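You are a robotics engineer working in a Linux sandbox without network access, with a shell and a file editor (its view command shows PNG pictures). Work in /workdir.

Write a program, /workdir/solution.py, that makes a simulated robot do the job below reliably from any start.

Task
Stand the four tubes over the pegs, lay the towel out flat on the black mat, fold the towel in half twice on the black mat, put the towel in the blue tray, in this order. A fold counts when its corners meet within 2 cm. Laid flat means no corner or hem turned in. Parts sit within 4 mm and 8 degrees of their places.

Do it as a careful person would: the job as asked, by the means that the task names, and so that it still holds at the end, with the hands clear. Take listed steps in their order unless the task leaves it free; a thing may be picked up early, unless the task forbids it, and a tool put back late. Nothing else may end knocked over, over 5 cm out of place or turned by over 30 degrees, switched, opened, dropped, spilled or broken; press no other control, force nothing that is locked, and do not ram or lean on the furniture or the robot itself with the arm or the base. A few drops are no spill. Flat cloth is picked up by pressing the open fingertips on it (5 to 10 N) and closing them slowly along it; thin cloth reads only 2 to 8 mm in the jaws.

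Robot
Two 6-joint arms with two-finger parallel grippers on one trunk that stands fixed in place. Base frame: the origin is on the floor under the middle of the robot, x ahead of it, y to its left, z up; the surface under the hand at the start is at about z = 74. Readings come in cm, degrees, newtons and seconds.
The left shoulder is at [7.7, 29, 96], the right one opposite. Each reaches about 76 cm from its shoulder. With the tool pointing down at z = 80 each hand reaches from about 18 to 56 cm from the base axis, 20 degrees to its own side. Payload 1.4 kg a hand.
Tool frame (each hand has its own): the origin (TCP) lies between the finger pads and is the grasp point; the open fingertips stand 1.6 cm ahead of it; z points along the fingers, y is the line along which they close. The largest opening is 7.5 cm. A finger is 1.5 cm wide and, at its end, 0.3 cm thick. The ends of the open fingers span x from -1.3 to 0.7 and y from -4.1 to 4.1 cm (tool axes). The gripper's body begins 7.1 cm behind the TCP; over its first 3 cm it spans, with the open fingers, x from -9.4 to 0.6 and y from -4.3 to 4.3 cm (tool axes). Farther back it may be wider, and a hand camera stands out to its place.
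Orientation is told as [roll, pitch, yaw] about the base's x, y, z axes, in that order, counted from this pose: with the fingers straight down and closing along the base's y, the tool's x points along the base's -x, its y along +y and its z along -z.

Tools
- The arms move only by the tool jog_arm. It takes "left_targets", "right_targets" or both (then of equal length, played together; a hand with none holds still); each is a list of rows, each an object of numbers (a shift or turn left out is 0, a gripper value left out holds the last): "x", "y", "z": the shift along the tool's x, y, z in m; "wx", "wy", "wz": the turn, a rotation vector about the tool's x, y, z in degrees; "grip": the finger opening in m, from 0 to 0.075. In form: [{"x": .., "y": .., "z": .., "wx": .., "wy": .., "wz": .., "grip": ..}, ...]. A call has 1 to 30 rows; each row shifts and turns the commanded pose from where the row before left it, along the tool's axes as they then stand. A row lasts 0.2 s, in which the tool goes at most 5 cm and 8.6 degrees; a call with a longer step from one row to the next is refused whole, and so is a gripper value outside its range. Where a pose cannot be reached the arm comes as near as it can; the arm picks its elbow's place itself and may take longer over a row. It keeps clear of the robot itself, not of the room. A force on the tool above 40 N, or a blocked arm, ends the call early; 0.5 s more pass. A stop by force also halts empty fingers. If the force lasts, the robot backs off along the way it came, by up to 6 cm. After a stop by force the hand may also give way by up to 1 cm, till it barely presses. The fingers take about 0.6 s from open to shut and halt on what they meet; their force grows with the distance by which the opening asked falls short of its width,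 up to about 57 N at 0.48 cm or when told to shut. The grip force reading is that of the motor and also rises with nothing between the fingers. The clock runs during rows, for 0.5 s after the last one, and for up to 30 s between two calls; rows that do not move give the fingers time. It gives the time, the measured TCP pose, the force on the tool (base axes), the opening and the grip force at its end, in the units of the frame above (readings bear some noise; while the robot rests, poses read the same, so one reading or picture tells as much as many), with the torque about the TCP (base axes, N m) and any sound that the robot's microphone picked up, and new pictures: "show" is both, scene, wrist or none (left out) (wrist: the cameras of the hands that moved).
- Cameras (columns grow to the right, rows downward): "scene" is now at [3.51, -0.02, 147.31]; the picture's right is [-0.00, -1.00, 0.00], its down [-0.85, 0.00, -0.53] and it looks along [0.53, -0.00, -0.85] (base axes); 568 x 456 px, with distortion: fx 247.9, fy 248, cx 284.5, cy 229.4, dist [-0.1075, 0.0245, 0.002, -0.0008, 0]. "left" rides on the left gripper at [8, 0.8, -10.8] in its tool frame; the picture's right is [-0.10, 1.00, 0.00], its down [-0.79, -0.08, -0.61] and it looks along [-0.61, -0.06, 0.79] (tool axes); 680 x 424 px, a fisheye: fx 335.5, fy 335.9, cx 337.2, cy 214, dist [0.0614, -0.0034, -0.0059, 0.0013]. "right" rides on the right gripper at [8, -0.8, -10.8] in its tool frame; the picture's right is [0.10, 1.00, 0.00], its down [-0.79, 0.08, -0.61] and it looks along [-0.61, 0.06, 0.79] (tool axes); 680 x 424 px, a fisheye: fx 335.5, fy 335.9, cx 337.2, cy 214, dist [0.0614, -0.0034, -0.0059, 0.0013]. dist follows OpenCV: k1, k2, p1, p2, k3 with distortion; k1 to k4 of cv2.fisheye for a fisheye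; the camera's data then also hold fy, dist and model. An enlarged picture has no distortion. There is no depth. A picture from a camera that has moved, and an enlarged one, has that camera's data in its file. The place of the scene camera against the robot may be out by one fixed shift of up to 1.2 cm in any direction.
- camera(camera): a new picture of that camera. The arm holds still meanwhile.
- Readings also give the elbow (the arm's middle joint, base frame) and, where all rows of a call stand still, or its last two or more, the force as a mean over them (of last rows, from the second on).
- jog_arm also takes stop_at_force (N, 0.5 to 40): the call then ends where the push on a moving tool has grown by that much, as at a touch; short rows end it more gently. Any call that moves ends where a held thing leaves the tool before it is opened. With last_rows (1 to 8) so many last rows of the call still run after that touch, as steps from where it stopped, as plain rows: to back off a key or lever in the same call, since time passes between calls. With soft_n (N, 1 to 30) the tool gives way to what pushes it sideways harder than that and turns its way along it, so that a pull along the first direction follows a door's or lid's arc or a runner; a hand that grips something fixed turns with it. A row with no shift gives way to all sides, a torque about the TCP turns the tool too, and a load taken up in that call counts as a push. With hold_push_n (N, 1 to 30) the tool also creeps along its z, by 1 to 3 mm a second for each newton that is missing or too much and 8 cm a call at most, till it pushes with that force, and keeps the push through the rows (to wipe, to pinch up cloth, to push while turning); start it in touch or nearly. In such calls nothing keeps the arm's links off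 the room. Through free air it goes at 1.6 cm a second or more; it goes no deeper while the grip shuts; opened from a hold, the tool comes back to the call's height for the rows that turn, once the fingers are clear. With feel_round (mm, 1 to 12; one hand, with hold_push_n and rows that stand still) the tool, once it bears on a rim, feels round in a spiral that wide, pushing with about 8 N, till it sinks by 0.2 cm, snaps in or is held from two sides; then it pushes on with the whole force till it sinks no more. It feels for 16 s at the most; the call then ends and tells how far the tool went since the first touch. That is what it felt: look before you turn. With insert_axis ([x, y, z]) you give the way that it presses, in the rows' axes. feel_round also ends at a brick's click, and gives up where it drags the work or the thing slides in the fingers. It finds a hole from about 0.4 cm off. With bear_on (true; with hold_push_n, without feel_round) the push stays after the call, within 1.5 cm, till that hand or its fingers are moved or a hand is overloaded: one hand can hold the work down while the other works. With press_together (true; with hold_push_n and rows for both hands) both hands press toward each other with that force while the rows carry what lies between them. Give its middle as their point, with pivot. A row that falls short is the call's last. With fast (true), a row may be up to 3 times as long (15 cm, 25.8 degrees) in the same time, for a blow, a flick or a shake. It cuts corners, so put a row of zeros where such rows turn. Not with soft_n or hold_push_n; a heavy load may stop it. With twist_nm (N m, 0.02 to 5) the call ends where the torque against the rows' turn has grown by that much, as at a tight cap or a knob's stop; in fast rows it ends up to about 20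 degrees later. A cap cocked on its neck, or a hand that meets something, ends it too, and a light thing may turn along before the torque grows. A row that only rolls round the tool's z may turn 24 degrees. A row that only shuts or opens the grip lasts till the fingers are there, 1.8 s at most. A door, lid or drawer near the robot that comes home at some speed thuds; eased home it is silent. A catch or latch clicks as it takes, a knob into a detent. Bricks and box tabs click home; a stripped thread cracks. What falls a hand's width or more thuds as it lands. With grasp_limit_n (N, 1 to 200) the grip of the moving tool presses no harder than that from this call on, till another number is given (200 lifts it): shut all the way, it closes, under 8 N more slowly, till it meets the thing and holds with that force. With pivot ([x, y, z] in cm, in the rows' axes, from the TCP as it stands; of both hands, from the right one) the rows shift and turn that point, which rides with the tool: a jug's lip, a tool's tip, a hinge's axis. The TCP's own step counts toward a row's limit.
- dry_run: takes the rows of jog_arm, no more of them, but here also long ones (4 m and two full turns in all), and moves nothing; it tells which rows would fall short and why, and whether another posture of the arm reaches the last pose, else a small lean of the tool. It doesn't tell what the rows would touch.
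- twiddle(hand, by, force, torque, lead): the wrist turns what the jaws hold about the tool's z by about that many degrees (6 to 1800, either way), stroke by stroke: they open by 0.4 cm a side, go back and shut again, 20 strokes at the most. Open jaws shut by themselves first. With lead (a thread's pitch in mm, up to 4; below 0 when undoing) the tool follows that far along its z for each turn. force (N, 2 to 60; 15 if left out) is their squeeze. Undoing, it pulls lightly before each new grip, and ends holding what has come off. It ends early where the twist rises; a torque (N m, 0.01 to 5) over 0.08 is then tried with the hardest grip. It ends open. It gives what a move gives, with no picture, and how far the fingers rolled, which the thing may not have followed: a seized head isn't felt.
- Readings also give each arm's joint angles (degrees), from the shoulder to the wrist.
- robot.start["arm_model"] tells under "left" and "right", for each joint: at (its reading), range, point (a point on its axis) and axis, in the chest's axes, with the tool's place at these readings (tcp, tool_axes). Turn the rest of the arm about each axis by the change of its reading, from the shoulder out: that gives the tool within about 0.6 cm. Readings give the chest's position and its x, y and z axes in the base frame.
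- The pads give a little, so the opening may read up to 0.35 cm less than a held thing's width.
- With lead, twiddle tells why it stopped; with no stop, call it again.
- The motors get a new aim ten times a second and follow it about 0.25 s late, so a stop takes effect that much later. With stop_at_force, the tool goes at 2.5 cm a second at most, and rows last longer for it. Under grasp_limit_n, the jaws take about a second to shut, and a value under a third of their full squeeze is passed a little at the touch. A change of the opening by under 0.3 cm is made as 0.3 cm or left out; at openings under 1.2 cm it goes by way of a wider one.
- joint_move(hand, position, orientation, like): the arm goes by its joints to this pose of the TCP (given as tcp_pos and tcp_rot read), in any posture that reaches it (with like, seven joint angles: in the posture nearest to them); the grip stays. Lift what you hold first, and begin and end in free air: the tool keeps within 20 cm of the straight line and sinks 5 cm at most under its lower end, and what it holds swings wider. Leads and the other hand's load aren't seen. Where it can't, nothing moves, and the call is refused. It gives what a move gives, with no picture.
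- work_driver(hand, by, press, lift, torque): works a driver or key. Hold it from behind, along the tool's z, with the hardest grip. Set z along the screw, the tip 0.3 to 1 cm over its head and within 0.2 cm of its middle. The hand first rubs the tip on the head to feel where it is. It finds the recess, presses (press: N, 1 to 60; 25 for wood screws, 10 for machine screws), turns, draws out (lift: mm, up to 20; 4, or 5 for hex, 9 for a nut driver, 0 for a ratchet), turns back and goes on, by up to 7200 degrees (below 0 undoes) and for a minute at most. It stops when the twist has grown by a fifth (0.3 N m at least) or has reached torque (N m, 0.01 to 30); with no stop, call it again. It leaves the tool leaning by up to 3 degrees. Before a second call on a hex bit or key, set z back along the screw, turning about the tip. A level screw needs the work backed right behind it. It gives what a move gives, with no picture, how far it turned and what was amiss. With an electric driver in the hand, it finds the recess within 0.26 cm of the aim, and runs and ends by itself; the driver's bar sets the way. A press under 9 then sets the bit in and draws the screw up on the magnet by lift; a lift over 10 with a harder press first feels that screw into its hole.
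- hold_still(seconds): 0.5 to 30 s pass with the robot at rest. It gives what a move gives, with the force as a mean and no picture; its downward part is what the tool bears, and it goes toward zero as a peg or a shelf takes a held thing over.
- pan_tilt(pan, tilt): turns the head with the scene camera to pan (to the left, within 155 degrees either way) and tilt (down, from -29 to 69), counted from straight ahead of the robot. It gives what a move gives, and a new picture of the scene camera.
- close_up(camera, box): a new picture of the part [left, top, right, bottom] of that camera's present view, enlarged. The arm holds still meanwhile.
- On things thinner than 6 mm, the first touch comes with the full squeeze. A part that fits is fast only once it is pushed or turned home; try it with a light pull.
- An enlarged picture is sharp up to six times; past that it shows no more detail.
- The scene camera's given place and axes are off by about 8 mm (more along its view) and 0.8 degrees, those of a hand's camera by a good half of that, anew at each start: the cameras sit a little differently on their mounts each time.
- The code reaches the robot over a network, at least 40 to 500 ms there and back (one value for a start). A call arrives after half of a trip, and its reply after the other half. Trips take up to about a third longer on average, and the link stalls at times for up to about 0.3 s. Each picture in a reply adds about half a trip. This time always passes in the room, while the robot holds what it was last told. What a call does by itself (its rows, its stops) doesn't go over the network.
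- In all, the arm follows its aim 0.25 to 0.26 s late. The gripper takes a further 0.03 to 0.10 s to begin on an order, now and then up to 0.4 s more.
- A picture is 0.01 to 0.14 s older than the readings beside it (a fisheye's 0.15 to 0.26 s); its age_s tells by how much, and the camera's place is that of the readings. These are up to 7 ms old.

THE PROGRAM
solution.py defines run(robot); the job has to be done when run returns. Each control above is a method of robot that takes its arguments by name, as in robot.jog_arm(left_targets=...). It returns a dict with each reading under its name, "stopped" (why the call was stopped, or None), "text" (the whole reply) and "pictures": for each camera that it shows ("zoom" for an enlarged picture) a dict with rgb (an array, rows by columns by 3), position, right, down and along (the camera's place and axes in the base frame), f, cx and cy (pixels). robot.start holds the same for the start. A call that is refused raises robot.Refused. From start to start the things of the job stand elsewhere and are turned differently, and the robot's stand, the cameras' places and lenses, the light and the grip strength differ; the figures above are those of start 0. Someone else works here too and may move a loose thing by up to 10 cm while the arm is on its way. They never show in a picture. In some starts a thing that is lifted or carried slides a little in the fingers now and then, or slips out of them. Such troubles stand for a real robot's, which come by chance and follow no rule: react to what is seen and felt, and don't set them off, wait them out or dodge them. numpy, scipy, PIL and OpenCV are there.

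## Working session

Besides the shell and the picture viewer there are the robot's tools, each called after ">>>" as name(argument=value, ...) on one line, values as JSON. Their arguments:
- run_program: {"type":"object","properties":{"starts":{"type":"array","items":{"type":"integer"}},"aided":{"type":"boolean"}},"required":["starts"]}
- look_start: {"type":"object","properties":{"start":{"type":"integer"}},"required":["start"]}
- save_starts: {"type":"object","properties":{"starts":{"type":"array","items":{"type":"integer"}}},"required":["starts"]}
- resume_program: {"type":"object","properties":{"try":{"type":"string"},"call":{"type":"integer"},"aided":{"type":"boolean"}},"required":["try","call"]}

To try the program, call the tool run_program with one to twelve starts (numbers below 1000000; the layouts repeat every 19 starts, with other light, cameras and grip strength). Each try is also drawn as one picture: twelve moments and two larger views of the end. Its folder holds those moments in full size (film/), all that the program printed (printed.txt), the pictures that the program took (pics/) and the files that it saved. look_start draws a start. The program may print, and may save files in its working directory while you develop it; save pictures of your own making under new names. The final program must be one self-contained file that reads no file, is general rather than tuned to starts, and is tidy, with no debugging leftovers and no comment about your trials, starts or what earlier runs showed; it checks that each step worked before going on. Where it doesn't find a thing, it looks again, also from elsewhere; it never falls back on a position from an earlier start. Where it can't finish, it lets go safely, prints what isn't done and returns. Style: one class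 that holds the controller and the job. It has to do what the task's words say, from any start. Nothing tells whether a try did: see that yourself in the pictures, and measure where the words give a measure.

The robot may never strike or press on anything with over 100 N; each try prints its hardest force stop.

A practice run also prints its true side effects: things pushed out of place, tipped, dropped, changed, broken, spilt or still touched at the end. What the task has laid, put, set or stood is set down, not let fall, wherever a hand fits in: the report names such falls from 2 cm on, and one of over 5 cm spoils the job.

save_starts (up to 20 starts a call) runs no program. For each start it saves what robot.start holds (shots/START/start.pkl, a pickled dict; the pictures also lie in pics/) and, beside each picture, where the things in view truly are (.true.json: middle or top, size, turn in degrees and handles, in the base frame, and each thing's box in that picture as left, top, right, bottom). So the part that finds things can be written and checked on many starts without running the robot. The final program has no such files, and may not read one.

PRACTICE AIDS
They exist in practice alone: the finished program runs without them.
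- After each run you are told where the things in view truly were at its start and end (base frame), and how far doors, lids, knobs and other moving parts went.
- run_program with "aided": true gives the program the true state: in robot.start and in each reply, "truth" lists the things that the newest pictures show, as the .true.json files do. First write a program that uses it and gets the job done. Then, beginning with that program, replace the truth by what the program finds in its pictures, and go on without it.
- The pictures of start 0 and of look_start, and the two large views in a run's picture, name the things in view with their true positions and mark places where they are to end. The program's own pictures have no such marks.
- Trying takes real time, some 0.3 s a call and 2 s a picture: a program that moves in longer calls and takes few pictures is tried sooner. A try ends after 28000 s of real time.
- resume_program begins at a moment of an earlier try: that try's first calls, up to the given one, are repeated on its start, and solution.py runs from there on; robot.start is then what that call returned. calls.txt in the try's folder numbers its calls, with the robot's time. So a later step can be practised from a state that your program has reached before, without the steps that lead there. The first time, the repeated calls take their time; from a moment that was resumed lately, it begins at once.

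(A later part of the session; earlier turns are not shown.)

```bash
cd /workdir && cat src/h_cloth.py
```

```text
    # ---------------------------------------------------------- handling the towel

    def hold(self, hand, edge, inward, deep, out, dip=1.5, offs=(0, -10, 10), other=None, edges=None, via=()):
        """How to pinch the cloth at a point of its edge: one fingertip lands that deep inward, the other that far out.

        dip is the tilt that lets both touch, and offs are the turns that the pinch may have.  edges, at a
        corner, are the directions of the edge that is to be stretched between the hands and of the other one.
        via are points to which the fingertips are to go later, without that tilt.
        """
        off, flip, lean = self.every(offs, (90, -90), range(-30, 61, 10))
        heading = self.heading(inward) + off
        inward, plain = self.level(heading), self.axes(heading + flip, lean)
        frames = Rotation.from_rotvec(dip * np.cross(inward, UP), degrees=True).as_matrix() @ plain
        tips = np.r_[edge[:2], MAT_Z + (deep + out) / 2 * np.radians(dip - 1.5)] + (deep - out) / 2 * inward
        cost = 0.3 * np.abs(lean) + 0.4 * np.abs(off) - 12 * self.level(heading + flip) @ self.level(self.bearing(hand, edge))
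        if edges is not None:
            cost += 30 * (frames[..., 0] @ (edges[0] - edges[1]) > 0)
        for point in via:
            cost += 3 * np.maximum(ROOM - self.room(hand, self.at_tip(point, plain)), 0)
        i, room = self.best(hand, [tips, tips + 6 * UP], frames, cost, other)
        tab = None if edges is None else edges @ self.turn(90 * np.cross(inward[i], UP)) @ frames[i]
        return dict(tip=tips[i], frame=frames[i], plain=plain[i], room=room, opening=deep + out, inward=inward[i], tab=tab)

    def corner_hold(self, hand, corner, toward=None, other=None, bite=1.3):
        """How to pinch a corner; toward is the direction of its edge to the other hand, if that is known."""
        edges = corner["edges"]
        spot = corner["tip"] + bite * edges.sum(0)
        if toward is None:
            return self.hold(hand, spot, edges.sum(0), 1.3, bite + 1.4, offs=range(-45, 46, 15), other=other)
        edges = edges[np.argsort(-edges @ toward)]
        offs = np.arange(0, 91, 15) * np.cross(edges[1], edges[0])[2]
        return self.hold(hand, spot, edges[1], 1.3, bite + 1.4, offs=offs, other=other, edges=edges)

    def press(self, holds, force):
        """Set the open fingertips down and press them on."""
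        def above(height):
            return {hand: self.at_tip(hold["tip"] + height * UP, hold["frame"]) for hand, hold in holds.items()}

        self.sweep(above(6), grip=max(hold["opening"] for hold in holds.values()))
        self.glide({hand: [pose] for hand, pose in above(1.4).items()}, step=2.5)
        self.settle(*holds, within=0.25, tries=3)
        self.glide({hand: [pose] for hand, pose in above(0).items()}, step=0.7)
        self.follow({hand: [self.goal[hand]] for hand in holds}, forces=dict.fromkeys(holds, -force * UP))

    def pinch(self, holds, force=10.0):
        """Press the open fingertips down and close them slowly along the cloth."""
        self.press(holds, force)
        openings = np.r_[np.arange(max(hold["opening"] for hold in holds.values()) - 0.33, 0.8, -0.33), 0, 0]
        try:
            self.send({hand: [self.sent[hand]] * len(openings) for hand in holds}, dict.fromkeys(holds, openings))
        except Blocked:  # cloth that shifts between the closing fingers is taken for lost
            self.grip(dict.fromkeys(holds, 0))
        self.tabs.update({hand: hold["tab"] for hand, hold in holds.items()})

    def slide(self, holds, ways, openings, force, push):
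        """Press the fingers on and slide them along short ways (hand: vector) while they go through the openings.

        push is the first guess of the force that this takes; it is corrected by how far they get, and they
        press harder if they come off the cloth.
        """
        self.press(holds, force)
        along = {hand: self.unit(way * [1, 1, 0]) for hand, way in ways.items()}
        tips = {hand: hold["tip"] + (self.tip(hand) - hold["tip"]) @ along[hand] * along[hand] for hand, hold in holds.items()}
        touch = {hand: self.tip(hand)[2] - tips[hand][2] for hand in holds}
        pushes, presses = dict.fromkeys(holds, push), dict.fromkeys(holds, force)
        for opening in openings:
            tips = {hand: tip + ways[hand] / len(openings) for hand, tip in tips.items()}
            paths = {hand: [self.joints_for(hand, self.at_tip(tips[hand], hold["frame"]))] for hand, hold in holds.items()}
            forces = {hand: pushes[hand] * along[hand] - presses[hand] * UP for hand in holds}
            try:
                self.follow(paths, dict.fromkeys(holds, opening), forces=forces)
            except Blocked:  # cloth that shifts between the fingers is taken for lost
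                self.follow(paths, dict.fromkeys(holds, opening), forces=forces)
            for hand in holds:
                short = tips[hand] - self.tip(hand)
                pushes[hand] = np.clip(pushes[hand] + 3 * short @ along[hand], -force, 2 * force)
                presses[hand] = min(presses[hand] + 4 * max(-short[2] - touch[hand] - 0.2, 0), 2 * force)
        self.follow({hand: [self.joints_for(hand, self.at_tip(self.tip(hand), hold["frame"]))] for hand, hold in holds.items()})

    def gather(self, holds, force=5.0):
        """Pinch an edge without shifting the cloth: the inner finger stays put, and the outer one sweeps the edge up."""
        opening = max(hold["opening"] for hold in holds.values())
        self.slide(holds, {hand: (opening - 0.6) / 2 * hold["inward"] for hand, hold in holds.items()},
                   np.r_[np.linspace(opening, 0.6, int(2 * opening))[1:-1], 0], force, 0.55 * force)
        self.tabs.update({hand: hold["tab"] for hand, hold in holds.items()})

    def smooth(self, strokes, reach, dip=3.5, force=5.0):
        """Hold the cloth down with one finger and stroke it flat with the other (hand: spot and direction)."""
        holds = {hand: self.hold(hand, spot, -out, 0, 0.6, -dip, offs=(0, -15, 15)) for hand, (spot, out) in strokes.items()}
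        for hand, hold in holds.items():
            hold["tip"][2] = strokes[hand][0][2]
        self.slide(holds, {hand: (reach - 0.6) / 2 * (np.radians(dip) * UP - hold["inward"]) for hand, hold in holds.items()},
                   np.linspace(0.6, reach, int(reach) + 1)[1:], force, 0.3 * force)
        self.rise(*holds)

    def drag(self, shifts, force=4.0):
        """Shift the uppermost layer of cloth with a fingertip (hand: spot and shift), and park.

        The cloth follows only in part, so the fingertip goes farther.
        """
        holds = {hand: self.hold(hand, spot, shift, 0.3, 0.3, offs=range(-90, 91, 15)) for hand, (spot, shift) in shifts.items()}
        for hand, hold in holds.items():
            hold["tip"][2] = shifts[hand][0][2]
        ways = {hand: shift * min(1.4, 3 / self.length(shift)) for hand, (_, shift) in shifts.items()}
        self.slide(holds, ways, [0.6] * 4, force, 0.5 * force)
        self.rise(*holds)
        self.park(*holds)

    def pat(self, hems):
        """Press hems flat (hand: a point of the hem and the direction out over it)."""
        holds = {hand: self.hold(hand, point, -out, 1.4, -0.4, offs=(0, -15, 15)) for hand, (point, out) in hems.items()}
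        self.press(holds, 8)
        self.rise(*holds)

    def rise(self, *hands):
        """Take the fingers straight up off the cloth."""
        self.glide({hand: [(self.aim(hand)[0] + height * UP, self.aim(hand)[1]) for height in (0.5, 1.5, 5)] for hand in hands}, 2)

    def smooth_corners(self, corners, height):
        """Stroke near corners (hand: where the tip belongs) out along their diagonals, and park."""
        outward = {hand: self.unit(SIDE[hand] * LEFT - AHEAD) for hand in corners}
        self.smooth({hand: (tip - 4.6 * outward[hand] + height * UP, outward[hand]) for hand, tip in corners.items()}, 4.6)
        self.pat({hand: (tip - 0.2 * outward[hand], outward[hand]) for hand, tip in corners.items()})
        self.park(*corners)

    def lift(self, holds, height=2.0):
        """Lift what was pinched a little; True if all hands then hold cloth."""
        self.glide({hand: [self.at_tip(self.tip(hand) + height * UP, hold["frame"])] for hand, hold in holds.items()}, step=1.5)
        return all(map(self.holding, holds))

    def holding(self, hand):
        return hand in self.tabs and 0.05 < self.now[hand + "_width"] < 2.4

    def lead_tips(self, ways, step=3.5, berth=ROOM):
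        """Lead fingertips through points with axes near to wanted ones (hand: list of both)."""
        poses = {hand: [self.aim(hand)] for hand in ways}
        for stage in zip(*ways.values()):
            at = {hand: self.at_tip(tip, poses[hand][-1][1]) for hand, (tip, _) in zip(ways, stage)}
            for hand, (tip, frame) in zip(ways, stage):
                at[hand] = self.easy(hand, tip, frame, poses[hand][-1], at.get(OTHER[hand]), berth)
                poses[hand].append(at[hand])
        self.glide({hand: poses[hand][1:] for hand in ways}, step)

    def let_go(self, outward, low=0.4, fall=0.3):
        """Open the fingers a little and stroke the pinched edges flat, outward (hand: direction), and park.

        The strokes end that low, and begin by fall higher.
        """
        self.grip(dict.fromkeys(outward, 1.5))
        ways = {}
        for hand, out in outward.items():
            start, frame = np.r_[self.tip(hand)[:2], MAT_Z], self.aim(hand)[1]
            strokes = ((0.4, low + fall), (1.5, low + 0.7 * fall), (2.5, low + 0.2 * fall), (3.7, low), (4, 3.5))
            ways[hand] = [(start + far * out + height * UP, frame) for far, height in strokes]
        self.lead_tips(ways, step=1.4)
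        self.shed(*outward)

    def shed(self, *hands):
        """Open the fingers wide and raise them, pointing down, so that no cloth stays on them; then park."""
        ways = {}
        for hand in hands:
            self.tabs.pop(hand, None)
            frame = self.aim(hand)[1]
            upright = Rotation.align_vectors([-UP], [frame[:, 2]])[0].as_matrix() @ frame
            ways[hand] = [(np.r_[np.clip(self.tip(hand)[:2], [29, -99], [54, 99]), MAT_Z + 15], upright)]
        self.grip(dict.fromkeys(hands, 4.5))
        self.lead_tips(ways)
        self.park(*hands)

    def put_down(self):
        """After a mishap: lower what is still held onto the mat, let go of it and park."""
        for hand in sorted(HANDS, key=self.holding):
            if self.holding(hand) and self.tip(hand)[2] > MAT_Z + 4:
                with contextlib.suppress(Blocked):
                    self.carry({held: [[*self.mat[:2], MAT_Z + 2.5] + 12 * SIDE[held] * LEFT]
                                for held in filter(self.holding, HANDS)}, 0)
            for _ in range(3):
                with contextlib.suppress(Blocked):
                    if self.holding(hand) or self.tip(hand)[2] < MAT_Z + 12:
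                        self.grip({hand: 3})
                        self.rise(hand)
                        self.shed(hand)
                    else:
                        self.tabs.pop(hand, None)
                        self.park(hand)
                    break

    # --------------------------------------------------------- spreading the towel

    def carry(self, ways, tilts, yaw=0.0, step=3.5):
        """Lead the fingertips through points (hand: list), the cloth leaving the jaws tilted that far toward a yaw."""
        def axes(hand, tilt):
            tab = self.tabs[hand]
            if tab is None:
                tab = np.array([[0, -SIDE[hand] * 0.87, 0.5], [0, SIDE[hand] * 0.5, 0.87]])
            sheet = np.array([-SIDE[hand] * LEFT, -UP]) @ (self.about(2, yaw) @ self.about(1, -tilt)).T
            return Rotation.align_vectors(sheet, tab)[0].as_matrix()

        self.lead_tips({hand: [(tip, axes(hand, tilt)) for tip, tilt in zip(tips, np.broadcast_to(tilts, len(tips)))]
                        for hand, tips in ways.items()}, step, 2 * ROOM)

    def span(self):
        return self.length(self.tip("left") - self.tip("right"))

    def abreast(self, middles, width, yaw=0.0):
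        """Ways for both hands, that far apart, about a way of the middle between them."""
        return {hand: np.array(middles) + SIDE[hand] * width / 2 * self.level(yaw + 90) for hand in HANDS}

    def home(self):
        """Where the middle of the spread towel belongs: on the mat, and in good reach."""
        return np.array([np.clip(43, self.mat[0] - 4, self.mat[0] + 3.5), np.clip(3.5, self.mat[1] - 1, self.mat[1] + 2), MAT_Z])

    def hang(self):
        """Lift the cloth that both hands hold clear of the mat and stretch it; gives the length between them."""
        width = np.clip(self.span() - 3, 17, 27)
        top = np.array([52, self.home()[1], MAT_Z + TOWEL[0] + 4])
        self.carry({hand: [self.tip(hand) + 14 * UP, way[0]] for hand, way in self.abreast([top], width).items()}, (0, 20))
        while width - self.span() < 1.2 and width < 44 and all(map(self.holding, HANDS)):
            width += 2
            self.carry(self.abreast([top], width), 20, step=1)
        return self.span()

    def lay(self, width):
        """Fling the cloth that hangs from both hands onto the mat, toward the robot, and let go.

        Held by a short edge it is laid askew, which brings a long edge into reach.
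        """
        near, depth, yaw = self.home() + (2.2 - TOWEL[1] / 2 - self.drift) * AHEAD, TOWEL[1], 0
        if width < 27:
            near, depth, yaw = np.array([34, self.mat[1] - 6, MAT_Z]), TOWEL[0] - 2, 25
        away = self.level(yaw)
        self.carry(self.abreast([near + (depth + 3) * away + (depth + 4) * UP], width, yaw), 20, yaw)
        self.call("hold_still", seconds=0.5)
        way = near + np.outer([0.9, 0.62, 0.32, 0.05], (depth + 3) * away) + np.outer([1.03, 0.75, 0.38, 0.11], depth * UP)
        self.carry(self.abreast(way, width, yaw), 30, yaw, FLING)
        self.carry(self.abreast([near + 1.5 * UP], width, yaw), 40, yaw, 1.5)
        self.let_go({hand: self.level(yaw + 180 - 30 * SIDE[hand]) for hand in HANDS}, fall=0.1)

    def trail(self, hand):
        """Let the cloth hang from one hand, fling it onto the mat toward that hand's side, and let go."""
        way = np.array([[0, -12, 38], [0, -9, 35], [0, 0, 26], [0, 10, 16], [0, 16, 7], [0, 18, 2]]) * [1, SIDE[hand], 1]
        way = way + [min(self.mat[0] + 2, 45), self.mat[1], MAT_Z]
        self.tabs[hand] = None
        self.carry({hand: [np.r_[self.tip(hand)[:2], way[0, 2] - 6], way[0]]}, 30)
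        self.call("hold_still", seconds=0.5)
        self.carry({hand: way[1:-1]}, 30, step=FLING)
        self.carry({hand: way[-1:]}, 10, step=1.5)
        self.let_go({hand: SIDE[hand] * LEFT}, low=1.0)

    def fetch_towel(self):
        """Grip the heaped towel wherever it lies, deeper till the fingers hold some of it, and trail it onto the mat."""
        heap = self.find_heap()
        hand = "left" if heap[1] > 0 else "right"
        for _ in range(2):
            spot = np.r_[np.maximum(heap[:2] + [-2, 0] + self.dice.uniform(-2, 2, 2), [26, -99]), TABLE_Z + 0.8]
            heading, lean = self.every(self.bearing(hand, spot) + np.array([0, -20, 20]), range(0, 61, 10))
            frames = self.axes(heading, lean)
            frame = frames[self.best(hand, [spot, spot + 10 * UP], frames, 0.3 * lean + 0.1 * np.abs(heading - heading[0]))[0]]
            self.sweep({hand: self.at_tip(spot + 7 * UP - 7 * frame[:, 2], frame)}, grip=7.5)
            seen = self.heap_in(self.look(hand))
            if seen is None or self.length(seen - heap) < 5:
                break
            heap = seen
        self.tabs[hand] = None
        for height in (1.6, 0.7):
            self.move(hand, *(self.at_tip(spot + above * UP, frame) for above in (6, height + 2.5)), step=2, grip=2.5)
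            self.settle(hand)
            self.move(hand, self.at_tip(spot + height * UP, frame), step=1.5)
            self.grip({hand: 0})
            if self.now[hand + "_width"] > 0.13:
                break
        else:
            self.pinch({hand: dict(tip=spot - 0.3 * UP, frame=frame, opening=4, tab=None)}, 8)
        self.move(hand, self.at_tip(spot + 11 * UP, frame))
        if not self.holding(hand):
            raise Blocked("the fingers got no hold of the towel")
        self.trail(hand)

    def pair(self, plan, bite, stalls):
        """Holds for both hands at the two tips that promise most: best the ends of a long edge.

        The more often laying anew has led no further (stalls), the more it counts that they are true corners.
        """
        pairs = []
        for left, right in itertools.permutations(self.tips(plan), 2):
            apart, toward = self.length(right["tip"] - left["tip"]), self.unit(right["tip"] - left["tip"])
            edge = min((left["edges"] @ toward).max(), (-right["edges"] @ toward).max()) > 0.87
            long = TOWEL[0] - 5 < apart < TOWEL[0] + 1.5
            cost = ((left["doubt"] + right["doubt"] + self.dice.uniform(0, 1)) * (1 + 0.7 * stalls) - 2 * edge - long * (1 + 3 * edge)
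                    + 0.3 * max(22 - apart, 0) + toward[1] - 0.03 * (left["tip"][0] + right["tip"][0]))
            if apart > 15 and toward[1] < 0.3:
                pairs.append((cost, left, right, toward if edge else None))
        for _, left, right, toward in sorted(pairs, key=lambda pair: pair[0]):
            first = self.corner_hold("left", left, toward, bite=bite)
            second = self.corner_hold("right", right, None if toward is None else -toward,
                                      self.at_tip(first["tip"], first["frame"]), bite)
            if min(first["room"], second["room"]) > 0.5:
                return {"left": first, "right": second}
        return {}

    def single(self, plan, bite):
        """A hold for one hand at the surest of the tips that are in reach."""
        for tip in self.tips(plan):
            hand = "left" if tip["tip"][1] > -3 else "right"
            hold = self.corner_hold(hand, tip, bite=bite)
            if hold["room"] > 0.5:
                return {hand: hold}
        return {}

    def lay_anew(self, plan, misses, stalls):
        """Pick the towel up by two tips, or else by one, and lay it down again; False if the fingers missed it.

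        misses tells how often in a row that has happened, and stalls how often it has led no further.
        """
        holds, bite = {}, 1.3 + 0.4 * (misses % 3)
        if plan["area"] > 150 and misses < 4:
            holds = stalls < STALLS and self.pair(plan, bite, stalls) or self.single(plan, bite)
        if not holds:
            self.fetch_towel()
            return True
        self.pinch(holds)
        if not self.lift(holds) and (misses < 2 or not any(map(self.holding, HANDS))):
            self.let_go({hand: -hold["inward"] for hand, hold in holds.items()}, low=0.6)
            return False
        width = self.hang() if all(map(self.holding, HANDS)) else None
        if all(map(self.holding, HANDS)):
            self.lay(width - 0.3)
            return True
        for hand in filter(self.holding, HANDS):
            if OTHER[hand] in holds:
                self.tabs.pop(OTHER[hand])
                self.grip({OTHER[hand]: 3.5})
                self.rise(OTHER[hand])
                self.park(OTHER[hand])
            self.trail(hand)
            return True
        raise Blocked("the towel slipped out of the fingers")

    def spread_towel(self):
        """Lay the towel anew, and stroke its curled corners out, till it is seen to lie flat on the mat."""
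        misses = stalls = largest = 0
        for passes in itertools.takewhile(lambda _: self.haste() < 1.25, itertools.count()):
            try:
                self.see_tubes()
                plan = self.see_towel()
                towel, leeway = passes and self.spread(plan), min(max(passes / PASSES, self.haste() - 0.4), 1)
                if towel and not misses:
                    self.drift = np.clip(self.drift + 0.5 * (towel["corners"][:, 0].mean() - self.home()[0]), -1.5, 1.5)
                    curled = {hand: tip for hand, tip, missing in zip(HANDS, towel["corners"], towel["missing"])
                              if missing > 0.6 and tip[0] > NEAREST - 1}
                    if curled:
                        self.smooth_corners(curled, 0)
                        plan = self.see_towel()
                        towel = self.spread(plan)
                if towel and self.well_placed(towel, leeway) and self.lies_flat(towel, leeway):
                    return towel
                stalls = stalls + 1 if plan["area"] < min(1.05 * largest, 0.95 * AREA) and stalls < STALLS else 0
                largest = largest if stalls else plan["area"]
                misses = 0 if self.lay_anew(plan, misses, stalls) else misses + 1
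            except Blocked as trouble:
                print("while spreading the towel:", trouble)
                self.put_down()
                misses += 1
        raise Unfinished("the towel would not lie flat")
```

```bash
cd /workdir && cat src/a_head.py src/j_run.py; cat dev/job.py; cat /tmp/smoke.py; cat dev/build.sh
```

```text
"""Stand four tubes over the pegs, spread the towel, fold it twice and put it in the tray.

Lengths are in cm and angles in degrees.  A pose is (position, 3 x 3 axes) of a hand's TCP.
"""
import contextlib
import itertools

import cv2
import numpy as np
from scipy import ndimage
from scipy.optimize import least_squares
from scipy.spatial.transform import Rotation

STEPS = ("stand the tubes over the pegs", "lay the towel out flat", "fold it twice", "put it in the tray")
HANDS = ("left", "right")
OTHER = {"left": "right", "right": "left"}
SIDE = {"left": 1, "right": -1}
AHEAD, LEFT, UP = np.eye(3)
SIDES = np.array([-AHEAD, AHEAD, LEFT, -LEFT])  # of the spread towel: near, far, left, right
CORNERS = np.array([[0, 2], [0, 3], [1, 2], [1, 3]])  # the sides that meet in each
FINGERS_DOWN = np.diag([-1.0, 1.0, -1.0])

# The arm, with the joints in the order: yaw, shoulder, elbow, wrist pitch, wrist side, roll.
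ARM_BASE = {"left": np.array([6.0, 30.0, 96.0]), "right": np.array([6.0, -30.0, 96.0])}
SHOULDER, UPPER_ARM, FOREARM, WRIST, HAND = 2.0, 26.4, (24.5, 6.0), 7.4, np.array([4.4, 0, 16.63])
LINKS = (([0, 0, 0], 2, 1, 0), ([SHOULDER, 0, 0], 1, 1, 0), ([0, 0, UPPER_ARM], 1, 1, 90),  # offset, axis, sign, zero
         ([FOREARM[0], 0, FOREARM[1]], 1, 1, 90), ([0, 0, -WRIST], 0, 1, 0), ([0, 0, 0], 2, -1, 0))
JOINT_LOW = np.array([-140.0, -75.0, 29.0, -88.0, -88.0, -118.0])  # a straighter elbow wobbles
JOINT_HIGH = np.array([140.0, 118.0, 175.0, 88.0, 88.0, 118.0])
FRICTION = np.array([0.35, 1.3, 0.9, 0.75, 0.9, 0.8])  # how far a moving joint trails its aim
SAG = np.array([0.0, 0.2, 0.0, 0.1, 0.0, 0.0])
LAG = np.array([0.0, 0.0, 0.0, 0.7, 0.5, 0.5])  # in rows: the wrist follows later than the arm
STIFFNESS = np.array([80.0, 80.0, 80.0, 10.0, 10.0, 10.0])  # N m / rad
ROW_NAMES, ROW_LIMITS = ("x", "y", "z", "wx", "wy", "wz"), np.array([0.0495, 8.5])
FINGERTIP = np.array([0.0, 0.0, 1.6])
# The robot's shape: balls that hold hand, forearm and upper arm, points on the hand's body and
# camera (both in the tool's axes), and the rounded front edge (x, z, radius) of its plate.
HAND_BALLS = np.array([[0, 0, 0], [-4.4, 0, -9], [8, 0, -10.8], [-4.4, 0, -17]])
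BALL_SIZES = np.r_[3.5, 7.7, 3.5, 6.5, [6.0] * 3, 8.0, [3.0] * 7]
KNUCKLE = (5.0, 7.0)  # one more ball, for the front of the wrist: how far ahead of its joint, and its size
HAND_SKIN = np.array([*itertools.product((-9.4, -6, -2.7, 0.6), (-4.3, -1.4, 1.4, 4.3), (-7.1,)),
                      *itertools.product((-9.4, 0.6), (-4.3, -1.4, 1.4, 4.3), (-10, -13)),
                      *itertools.product((6, 10), (-2.5, 0, 2.5), (-12.6, -9))])
FINGER_SKIN = np.array([[x, side * (3 - z / 4), z] for side in (1, -1) for z in (1.6, -0.5, -2.5, -4.5, -6.5)
                        for x in (0.5, min(z, 0) - 1)])
PLATE_EDGE = (14.1, 82.3, 3.5)
PLATE_TOP = np.array([[15, 15, 86], [15, -15, 86], [7, -15, 86], [7, 15, 86]])
ROOM = 2.0  # what is wanted round the arm
# What the hand hides of its own camera's picture, and how unsure the calibrated figures are.
OWN_HAND = np.array([[60, 424], [85, 310], [165, 200], [235, 148], [280, 148], [275, 315],
                     [395, 315], [395, 148], [450, 148], [520, 200], [600, 310], [620, 424]])
ARM_DOUBT = np.r_[2, 2, 2, 3, 3, 3, 0.5, 0.5, 1.2, 1.2, 1.2, 0.3, 0.3, 0.3, 0.3, 0.3, 0.5, 0.4, 0.4, 0.4]
SCENE_DOUBT = np.r_[1.0, 1.0, 1.2, 0.8, 0.8, 0.8]
# Postures over the mat for calibrating: ahead, outward, height; heading inward, lean, tip inward.
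CALIBRATION = ((-19, 18, 20, -20, 10, 30), (-7, 12, 11, -20, -30, 10), (-5, 1, 11, -30, -20, 10),
               (-8, 6, 11, -50, 20, 30), (6, 7, 11, 0, 20, 0), (-16, -2, 20, 30, 10, 0),
               (3, 17, 14, 110, 20, -10), (-17, 16, 14, 70, -20, -10))

TABLE_Z, MAT_Z = 74.0, 74.3
BASE_Z = 75.45  # of the drainer
TUBE = np.array([[0, 1.33], [6.25, 1.33], [6.5, 1.13]])  # rings: height, radius
PEG = np.array([[0, 0.85], [3.2, 0.85], [3.6, 0.45]])
PEG_SPACING = 6.0
PEG_BIAS = 0.2  # how much farther off than the held tube a peg seems to the hand's camera
CELL = 0.1  # of plan views
GREY = 60.0  # pictures are balanced so that dark grey has this value
TOWEL = (33.5, 25.5)  # length and width
AREA = TOWEL[0] * TOWEL[1]
HEM = (1.1, 3.6)  # how far the outermost red stripes may be from the towel's edges
CHECK = 5.0  # from stripe to stripe
TRAY, TRAY_FLOOR, TRAY_RIM = np.array([11.0, 9.0]), 74.4, 76.2  # half its length and width, and its heights
NEAREST, FARTHEST = 27.0, 57.8  # where the hands can work on the towel
FLING = 14.0  # cm a row: so fast that the cloth's free edge trails behind
PATIENCE = 3000.0  # seconds, after which a folded towel is taken as it is
PASSES, STALLS = 30, 4  # after how many layings the towel is judged most mildly, and how many may bring no gain
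# The ways of the two folds: the part of the way, the height as a share of the way, and the part of the last tilt.
ARCH = ((0.1, 0.15, -0.3), (0.3, 0.34, 0), (0.5, 0.4, 0.35), (0.73, 0.27, 0.85), (0.91, 0.11, 1), (1, 0, 1))
PEEL = ((0.07, 0.08, 0), (0.17, 0.12, 0.1), (0.33, 0.14, 0.4), (0.85, 0.14, 1), (1, 0.12, 1), (1, 0, 1))
PEEL_AT = 5.3  # how far from the open side the second fold is held: near enough to turn the corners over too
SHORT = (1.4, 3.3)  # how far short of the near edge the left and the right hand set the far edge down
# Where the first fold is to leave the upper left and right corners, so that all four meet in the second:
# beyond the lower ones, and to their right.  And how far the two right corners creep in the second fold.
OVERLAP = np.array([[-0.7, 0.6], [0.4, 0.3]])
CREEP = np.array([[-0.1, 0.15, 0], [-0.3, -0.4, 0]])
RIM_WAY = ((-17, 6), (-3, 6), (5.3, 4.8), (7.3, 1.3))  # of the folded towel's fold: along the tray, and the height


class Unfinished(Exception):
    """A step could not be done."""


class Amiss(Unfinished):
    """A step did not come out right, but may be tried anew."""


class Blocked(Amiss):
    """A hand met something, lost what it held, or could not go where it was sent."""


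class Job:
    """The controller and the job."""

    def __init__(self, robot):
        self.robot = robot
        self.now = dict(robot.start)
        self.began = self.now["t"]
        self.done = 0  # of the STEPS
        self.doubt = None  # about the result
        self.arm_error = {hand: np.zeros(len(ARM_DOUBT)) for hand in HANDS}
        self.scene_error = np.zeros(6)
        self.gains = {}
        self.sightings = []
        self.mat = None  # x, y, yaw, half depth, half width
        self.wall = self.rims = np.inf  # the y of the wall, and that beyond which the tray and the tub stand
        self.obstacles = []  # upright cylinders: x, y, radius, top
        self.sent, self.goal, self.lead = {}, {}, {}
        self.tube = None  # foot and axis, in the tool's axes, of the tube that is held
        self.tabs = {}  # how the cloth lies in each hand that holds it
        self.drift = 0.0  # how much farther ahead than it was meant to the towel tends to land
        self.dice = np.random.default_rng(0)  # so that a step is not tried twice in the very same way
        turns = np.stack(self.every(*[np.arange(-96, 97, 12)] * 3), -1)
        self.nudges = Rotation.from_rotvec(turns[self.length(turns) < 100], degrees=True).as_matrix()



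def run(robot):
    Job(robot).work()
import json
def layers(j):
    C=j.corners_true()[0]
    return None if C is None or not hasattr(j,'order') else C[j.order][[1,3,2,0]]
def R(x): return None if x is None else np.round(np.nan_to_num(x,nan=99),2).tolist()
def rec(j,tag,**kw):
    L=layers(j); j.log('REC',json.dumps(dict(tag=tag,round=j.round,P=j.P,pic=j.last,L=R(L),**{k:R(v) for k,v in kw.items()})))
class Dev2(Dev):
    round=-1; P={}
    def calibrate(j):
        super().calibrate(); j.look('scene'); j.corners_true(); j.save('cal')
    def stand_tubes(j,*a):
        super().stand_tubes(*a); j.save('tubes' if j.round<0 else 'end')
    def spread_towel(j):
        j.round+=1; j.tag='see'; j.P=dict(a=PEEL_AT)
        t=super().spread_towel(); F=t['corners']; T=j.corners_true()[0]
        if T is not None: j.order=np.linalg.norm(F[:,None]-T,axis=2).argmin(1)
        rec(j,'flat',F=F,m=t['margins'],missing=t['missing']); j.towel=t; j.save(f'flat{j.round}'); j.tag='fold1'; return t
    def lay_anew(j,*a):
        if j.now['t']>ABORT: raise Unfinished('dev abort')
        return super().lay_anew(*a)
    def true_first(j,t,targets):
        j.targets=targets; j.tag='true1'
        try: return super().true_first(t,targets)
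        finally: j.tag='fold2'; j.save(f'fold1{j.round}')
    def see_towel(j,z=MAT_Z+0.3):
        plan=super().see_towel(z)
        if j.tag=='true1':
            tips=np.array([j.top_corner(plan,SIDES[[0,s]],j.towel['margins'][[1,s]])[0] for s in (2,3)])
            rec(j,'fold1',tips=tips,off=tips-j.targets,area=plan['area'])
        return plan
    def fold_second(j,*a):
        ok=super().fold_second(*a); j.log('FOLD2',ok); return ok
    def true_packet(j,hand,look,outward,margins,hidden=()):
        j.tag='fold2' if len(hidden) else 'tray'; j.hidden=hidden
        plan=super().true_packet(hand,look,outward,margins,hidden); j.save(f'{j.tag}{j.round}'); return plan
    def packet(j,plan,*a):
        c,u=super().packet(plan,*a); P=np.array([*c,*j.hidden])[:,:2]
        rec(j,j.tag,c=c,hidden=j.hidden,uneven=u,area=plan['area'],apart=j.length(P[:,None]-P).max()); return c,u
    def see_in_tray(j,middle):
        plan=super().see_in_tray(middle); j.note('tray'); tt=j.truth('tray'); P=plan['grid'][plan['cloth']]
        j.log('TRAYPOS',middle,tt and j.cal(tt[0]['top']),len(P) and (P.min(0)-middle,P.max(0)-middle)); return plan
    def drag(j,shifts,*a):
        j.log('DRAG',j.tag,{h:(s[0].round(1).tolist(),s[1].round(1).tolist()) for h,s in shifts.items()}); a0={}
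        super().drag(shifts,*a)
    def slide(j,holds,ways,*a):
        super().slide(holds,ways,*a)
        for h in holds: j.log('SLIDE',j.tag,sys._getframe(1).f_code.co_name,h,holds[h]['tip'].round(1),'room',holds[h]['room'].round(1),'way',ways[h].round(1),'went',(j.tip(h)-holds[h]['tip']).round(1),'elbow',round(j.joints(h)[2]))
ABORT=2000
def run(robot):
    j=Dev2(robot)
    try:
        j.work(); j.log('END',j.done,j.doubt)
        try:
            while j.done==4 and j.now['t']<ABORT-350:
                j.began=j.now['t']; j.do_towel(); j.park('left'); j.log('END',j.done,j.doubt)
        except Unfinished as e: j.log('END',e)
    except Exception as e:
        import traceback; j.log('CRASH', traceback.format_exc()); print('CRASH', repr(e)[:80])
import sys; sys.path.insert(0,'/workdir/dev')
from off import *
src=open('dev/mixin.py').read()+open('dev/job.py').read(); exec(src)
os.makedirs('/tmp/smoke/148_start159',exist_ok=True); os.chdir('/tmp/smoke/148_start159')
D='/workdir/runs/147_start157/'
class F(Dev2):
    def joints(s,h): return s.goal[h]
    def call(s,*a,**k): s.now['t']+=1; return {}
    def send(s,aims,grips=None,*a,**k):
        for h,g in (grips or {}).items(): s.now[h+'_width']=max(np.atleast_1d(g)[-1],0.35)
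    def look(s,camera,box=None):
        n=s.pics.pop(0); v=view(D+'v/'+n+'.png'); s.last=n; s.now['truth']=v['truth']; print('look',camera,n); return v
    def see_tubes(s): return dict(covered=4)
    def say(s,*a): pass
    def lies_flat(s,*a): return True
    def lay_anew(s,*a): return True
j=F(R_()); d=pickle.load(open(D+'state_flat0.pkl','rb')); d.pop('P'); d.pop('round'); j.__dict__.update(d); j.rims=j.mat[1]+j.mat[4]
for k,r in ((0,-1),(1,0)):
    j.round=r
    j.pics=['0507_scene_z','0507_scene_z', '0507_scene_z', '0521_scene_z', '0523_scene_z', '0547_scene_z', '0594_scene_z', '0608_scene_z', '0617_scene', '0630_left', '0636_scene_z', '0636_scene_z', '0636_scene_z', '0636_scene_z']
    j.do_towel(); j.put_down(); print(j.done)
print(open('log.txt').read()[:7000])
#!/bin/bash
# usage: build.sh experiment.py ...
cd /workdir; cat src/*.py dev/mixin.py "$@" > solution.py; python3 -m py_compile solution.py; rm -rf __pycache__; python3 -m pyflakes solution.py 2>/dev/null | grep -i undefined
```

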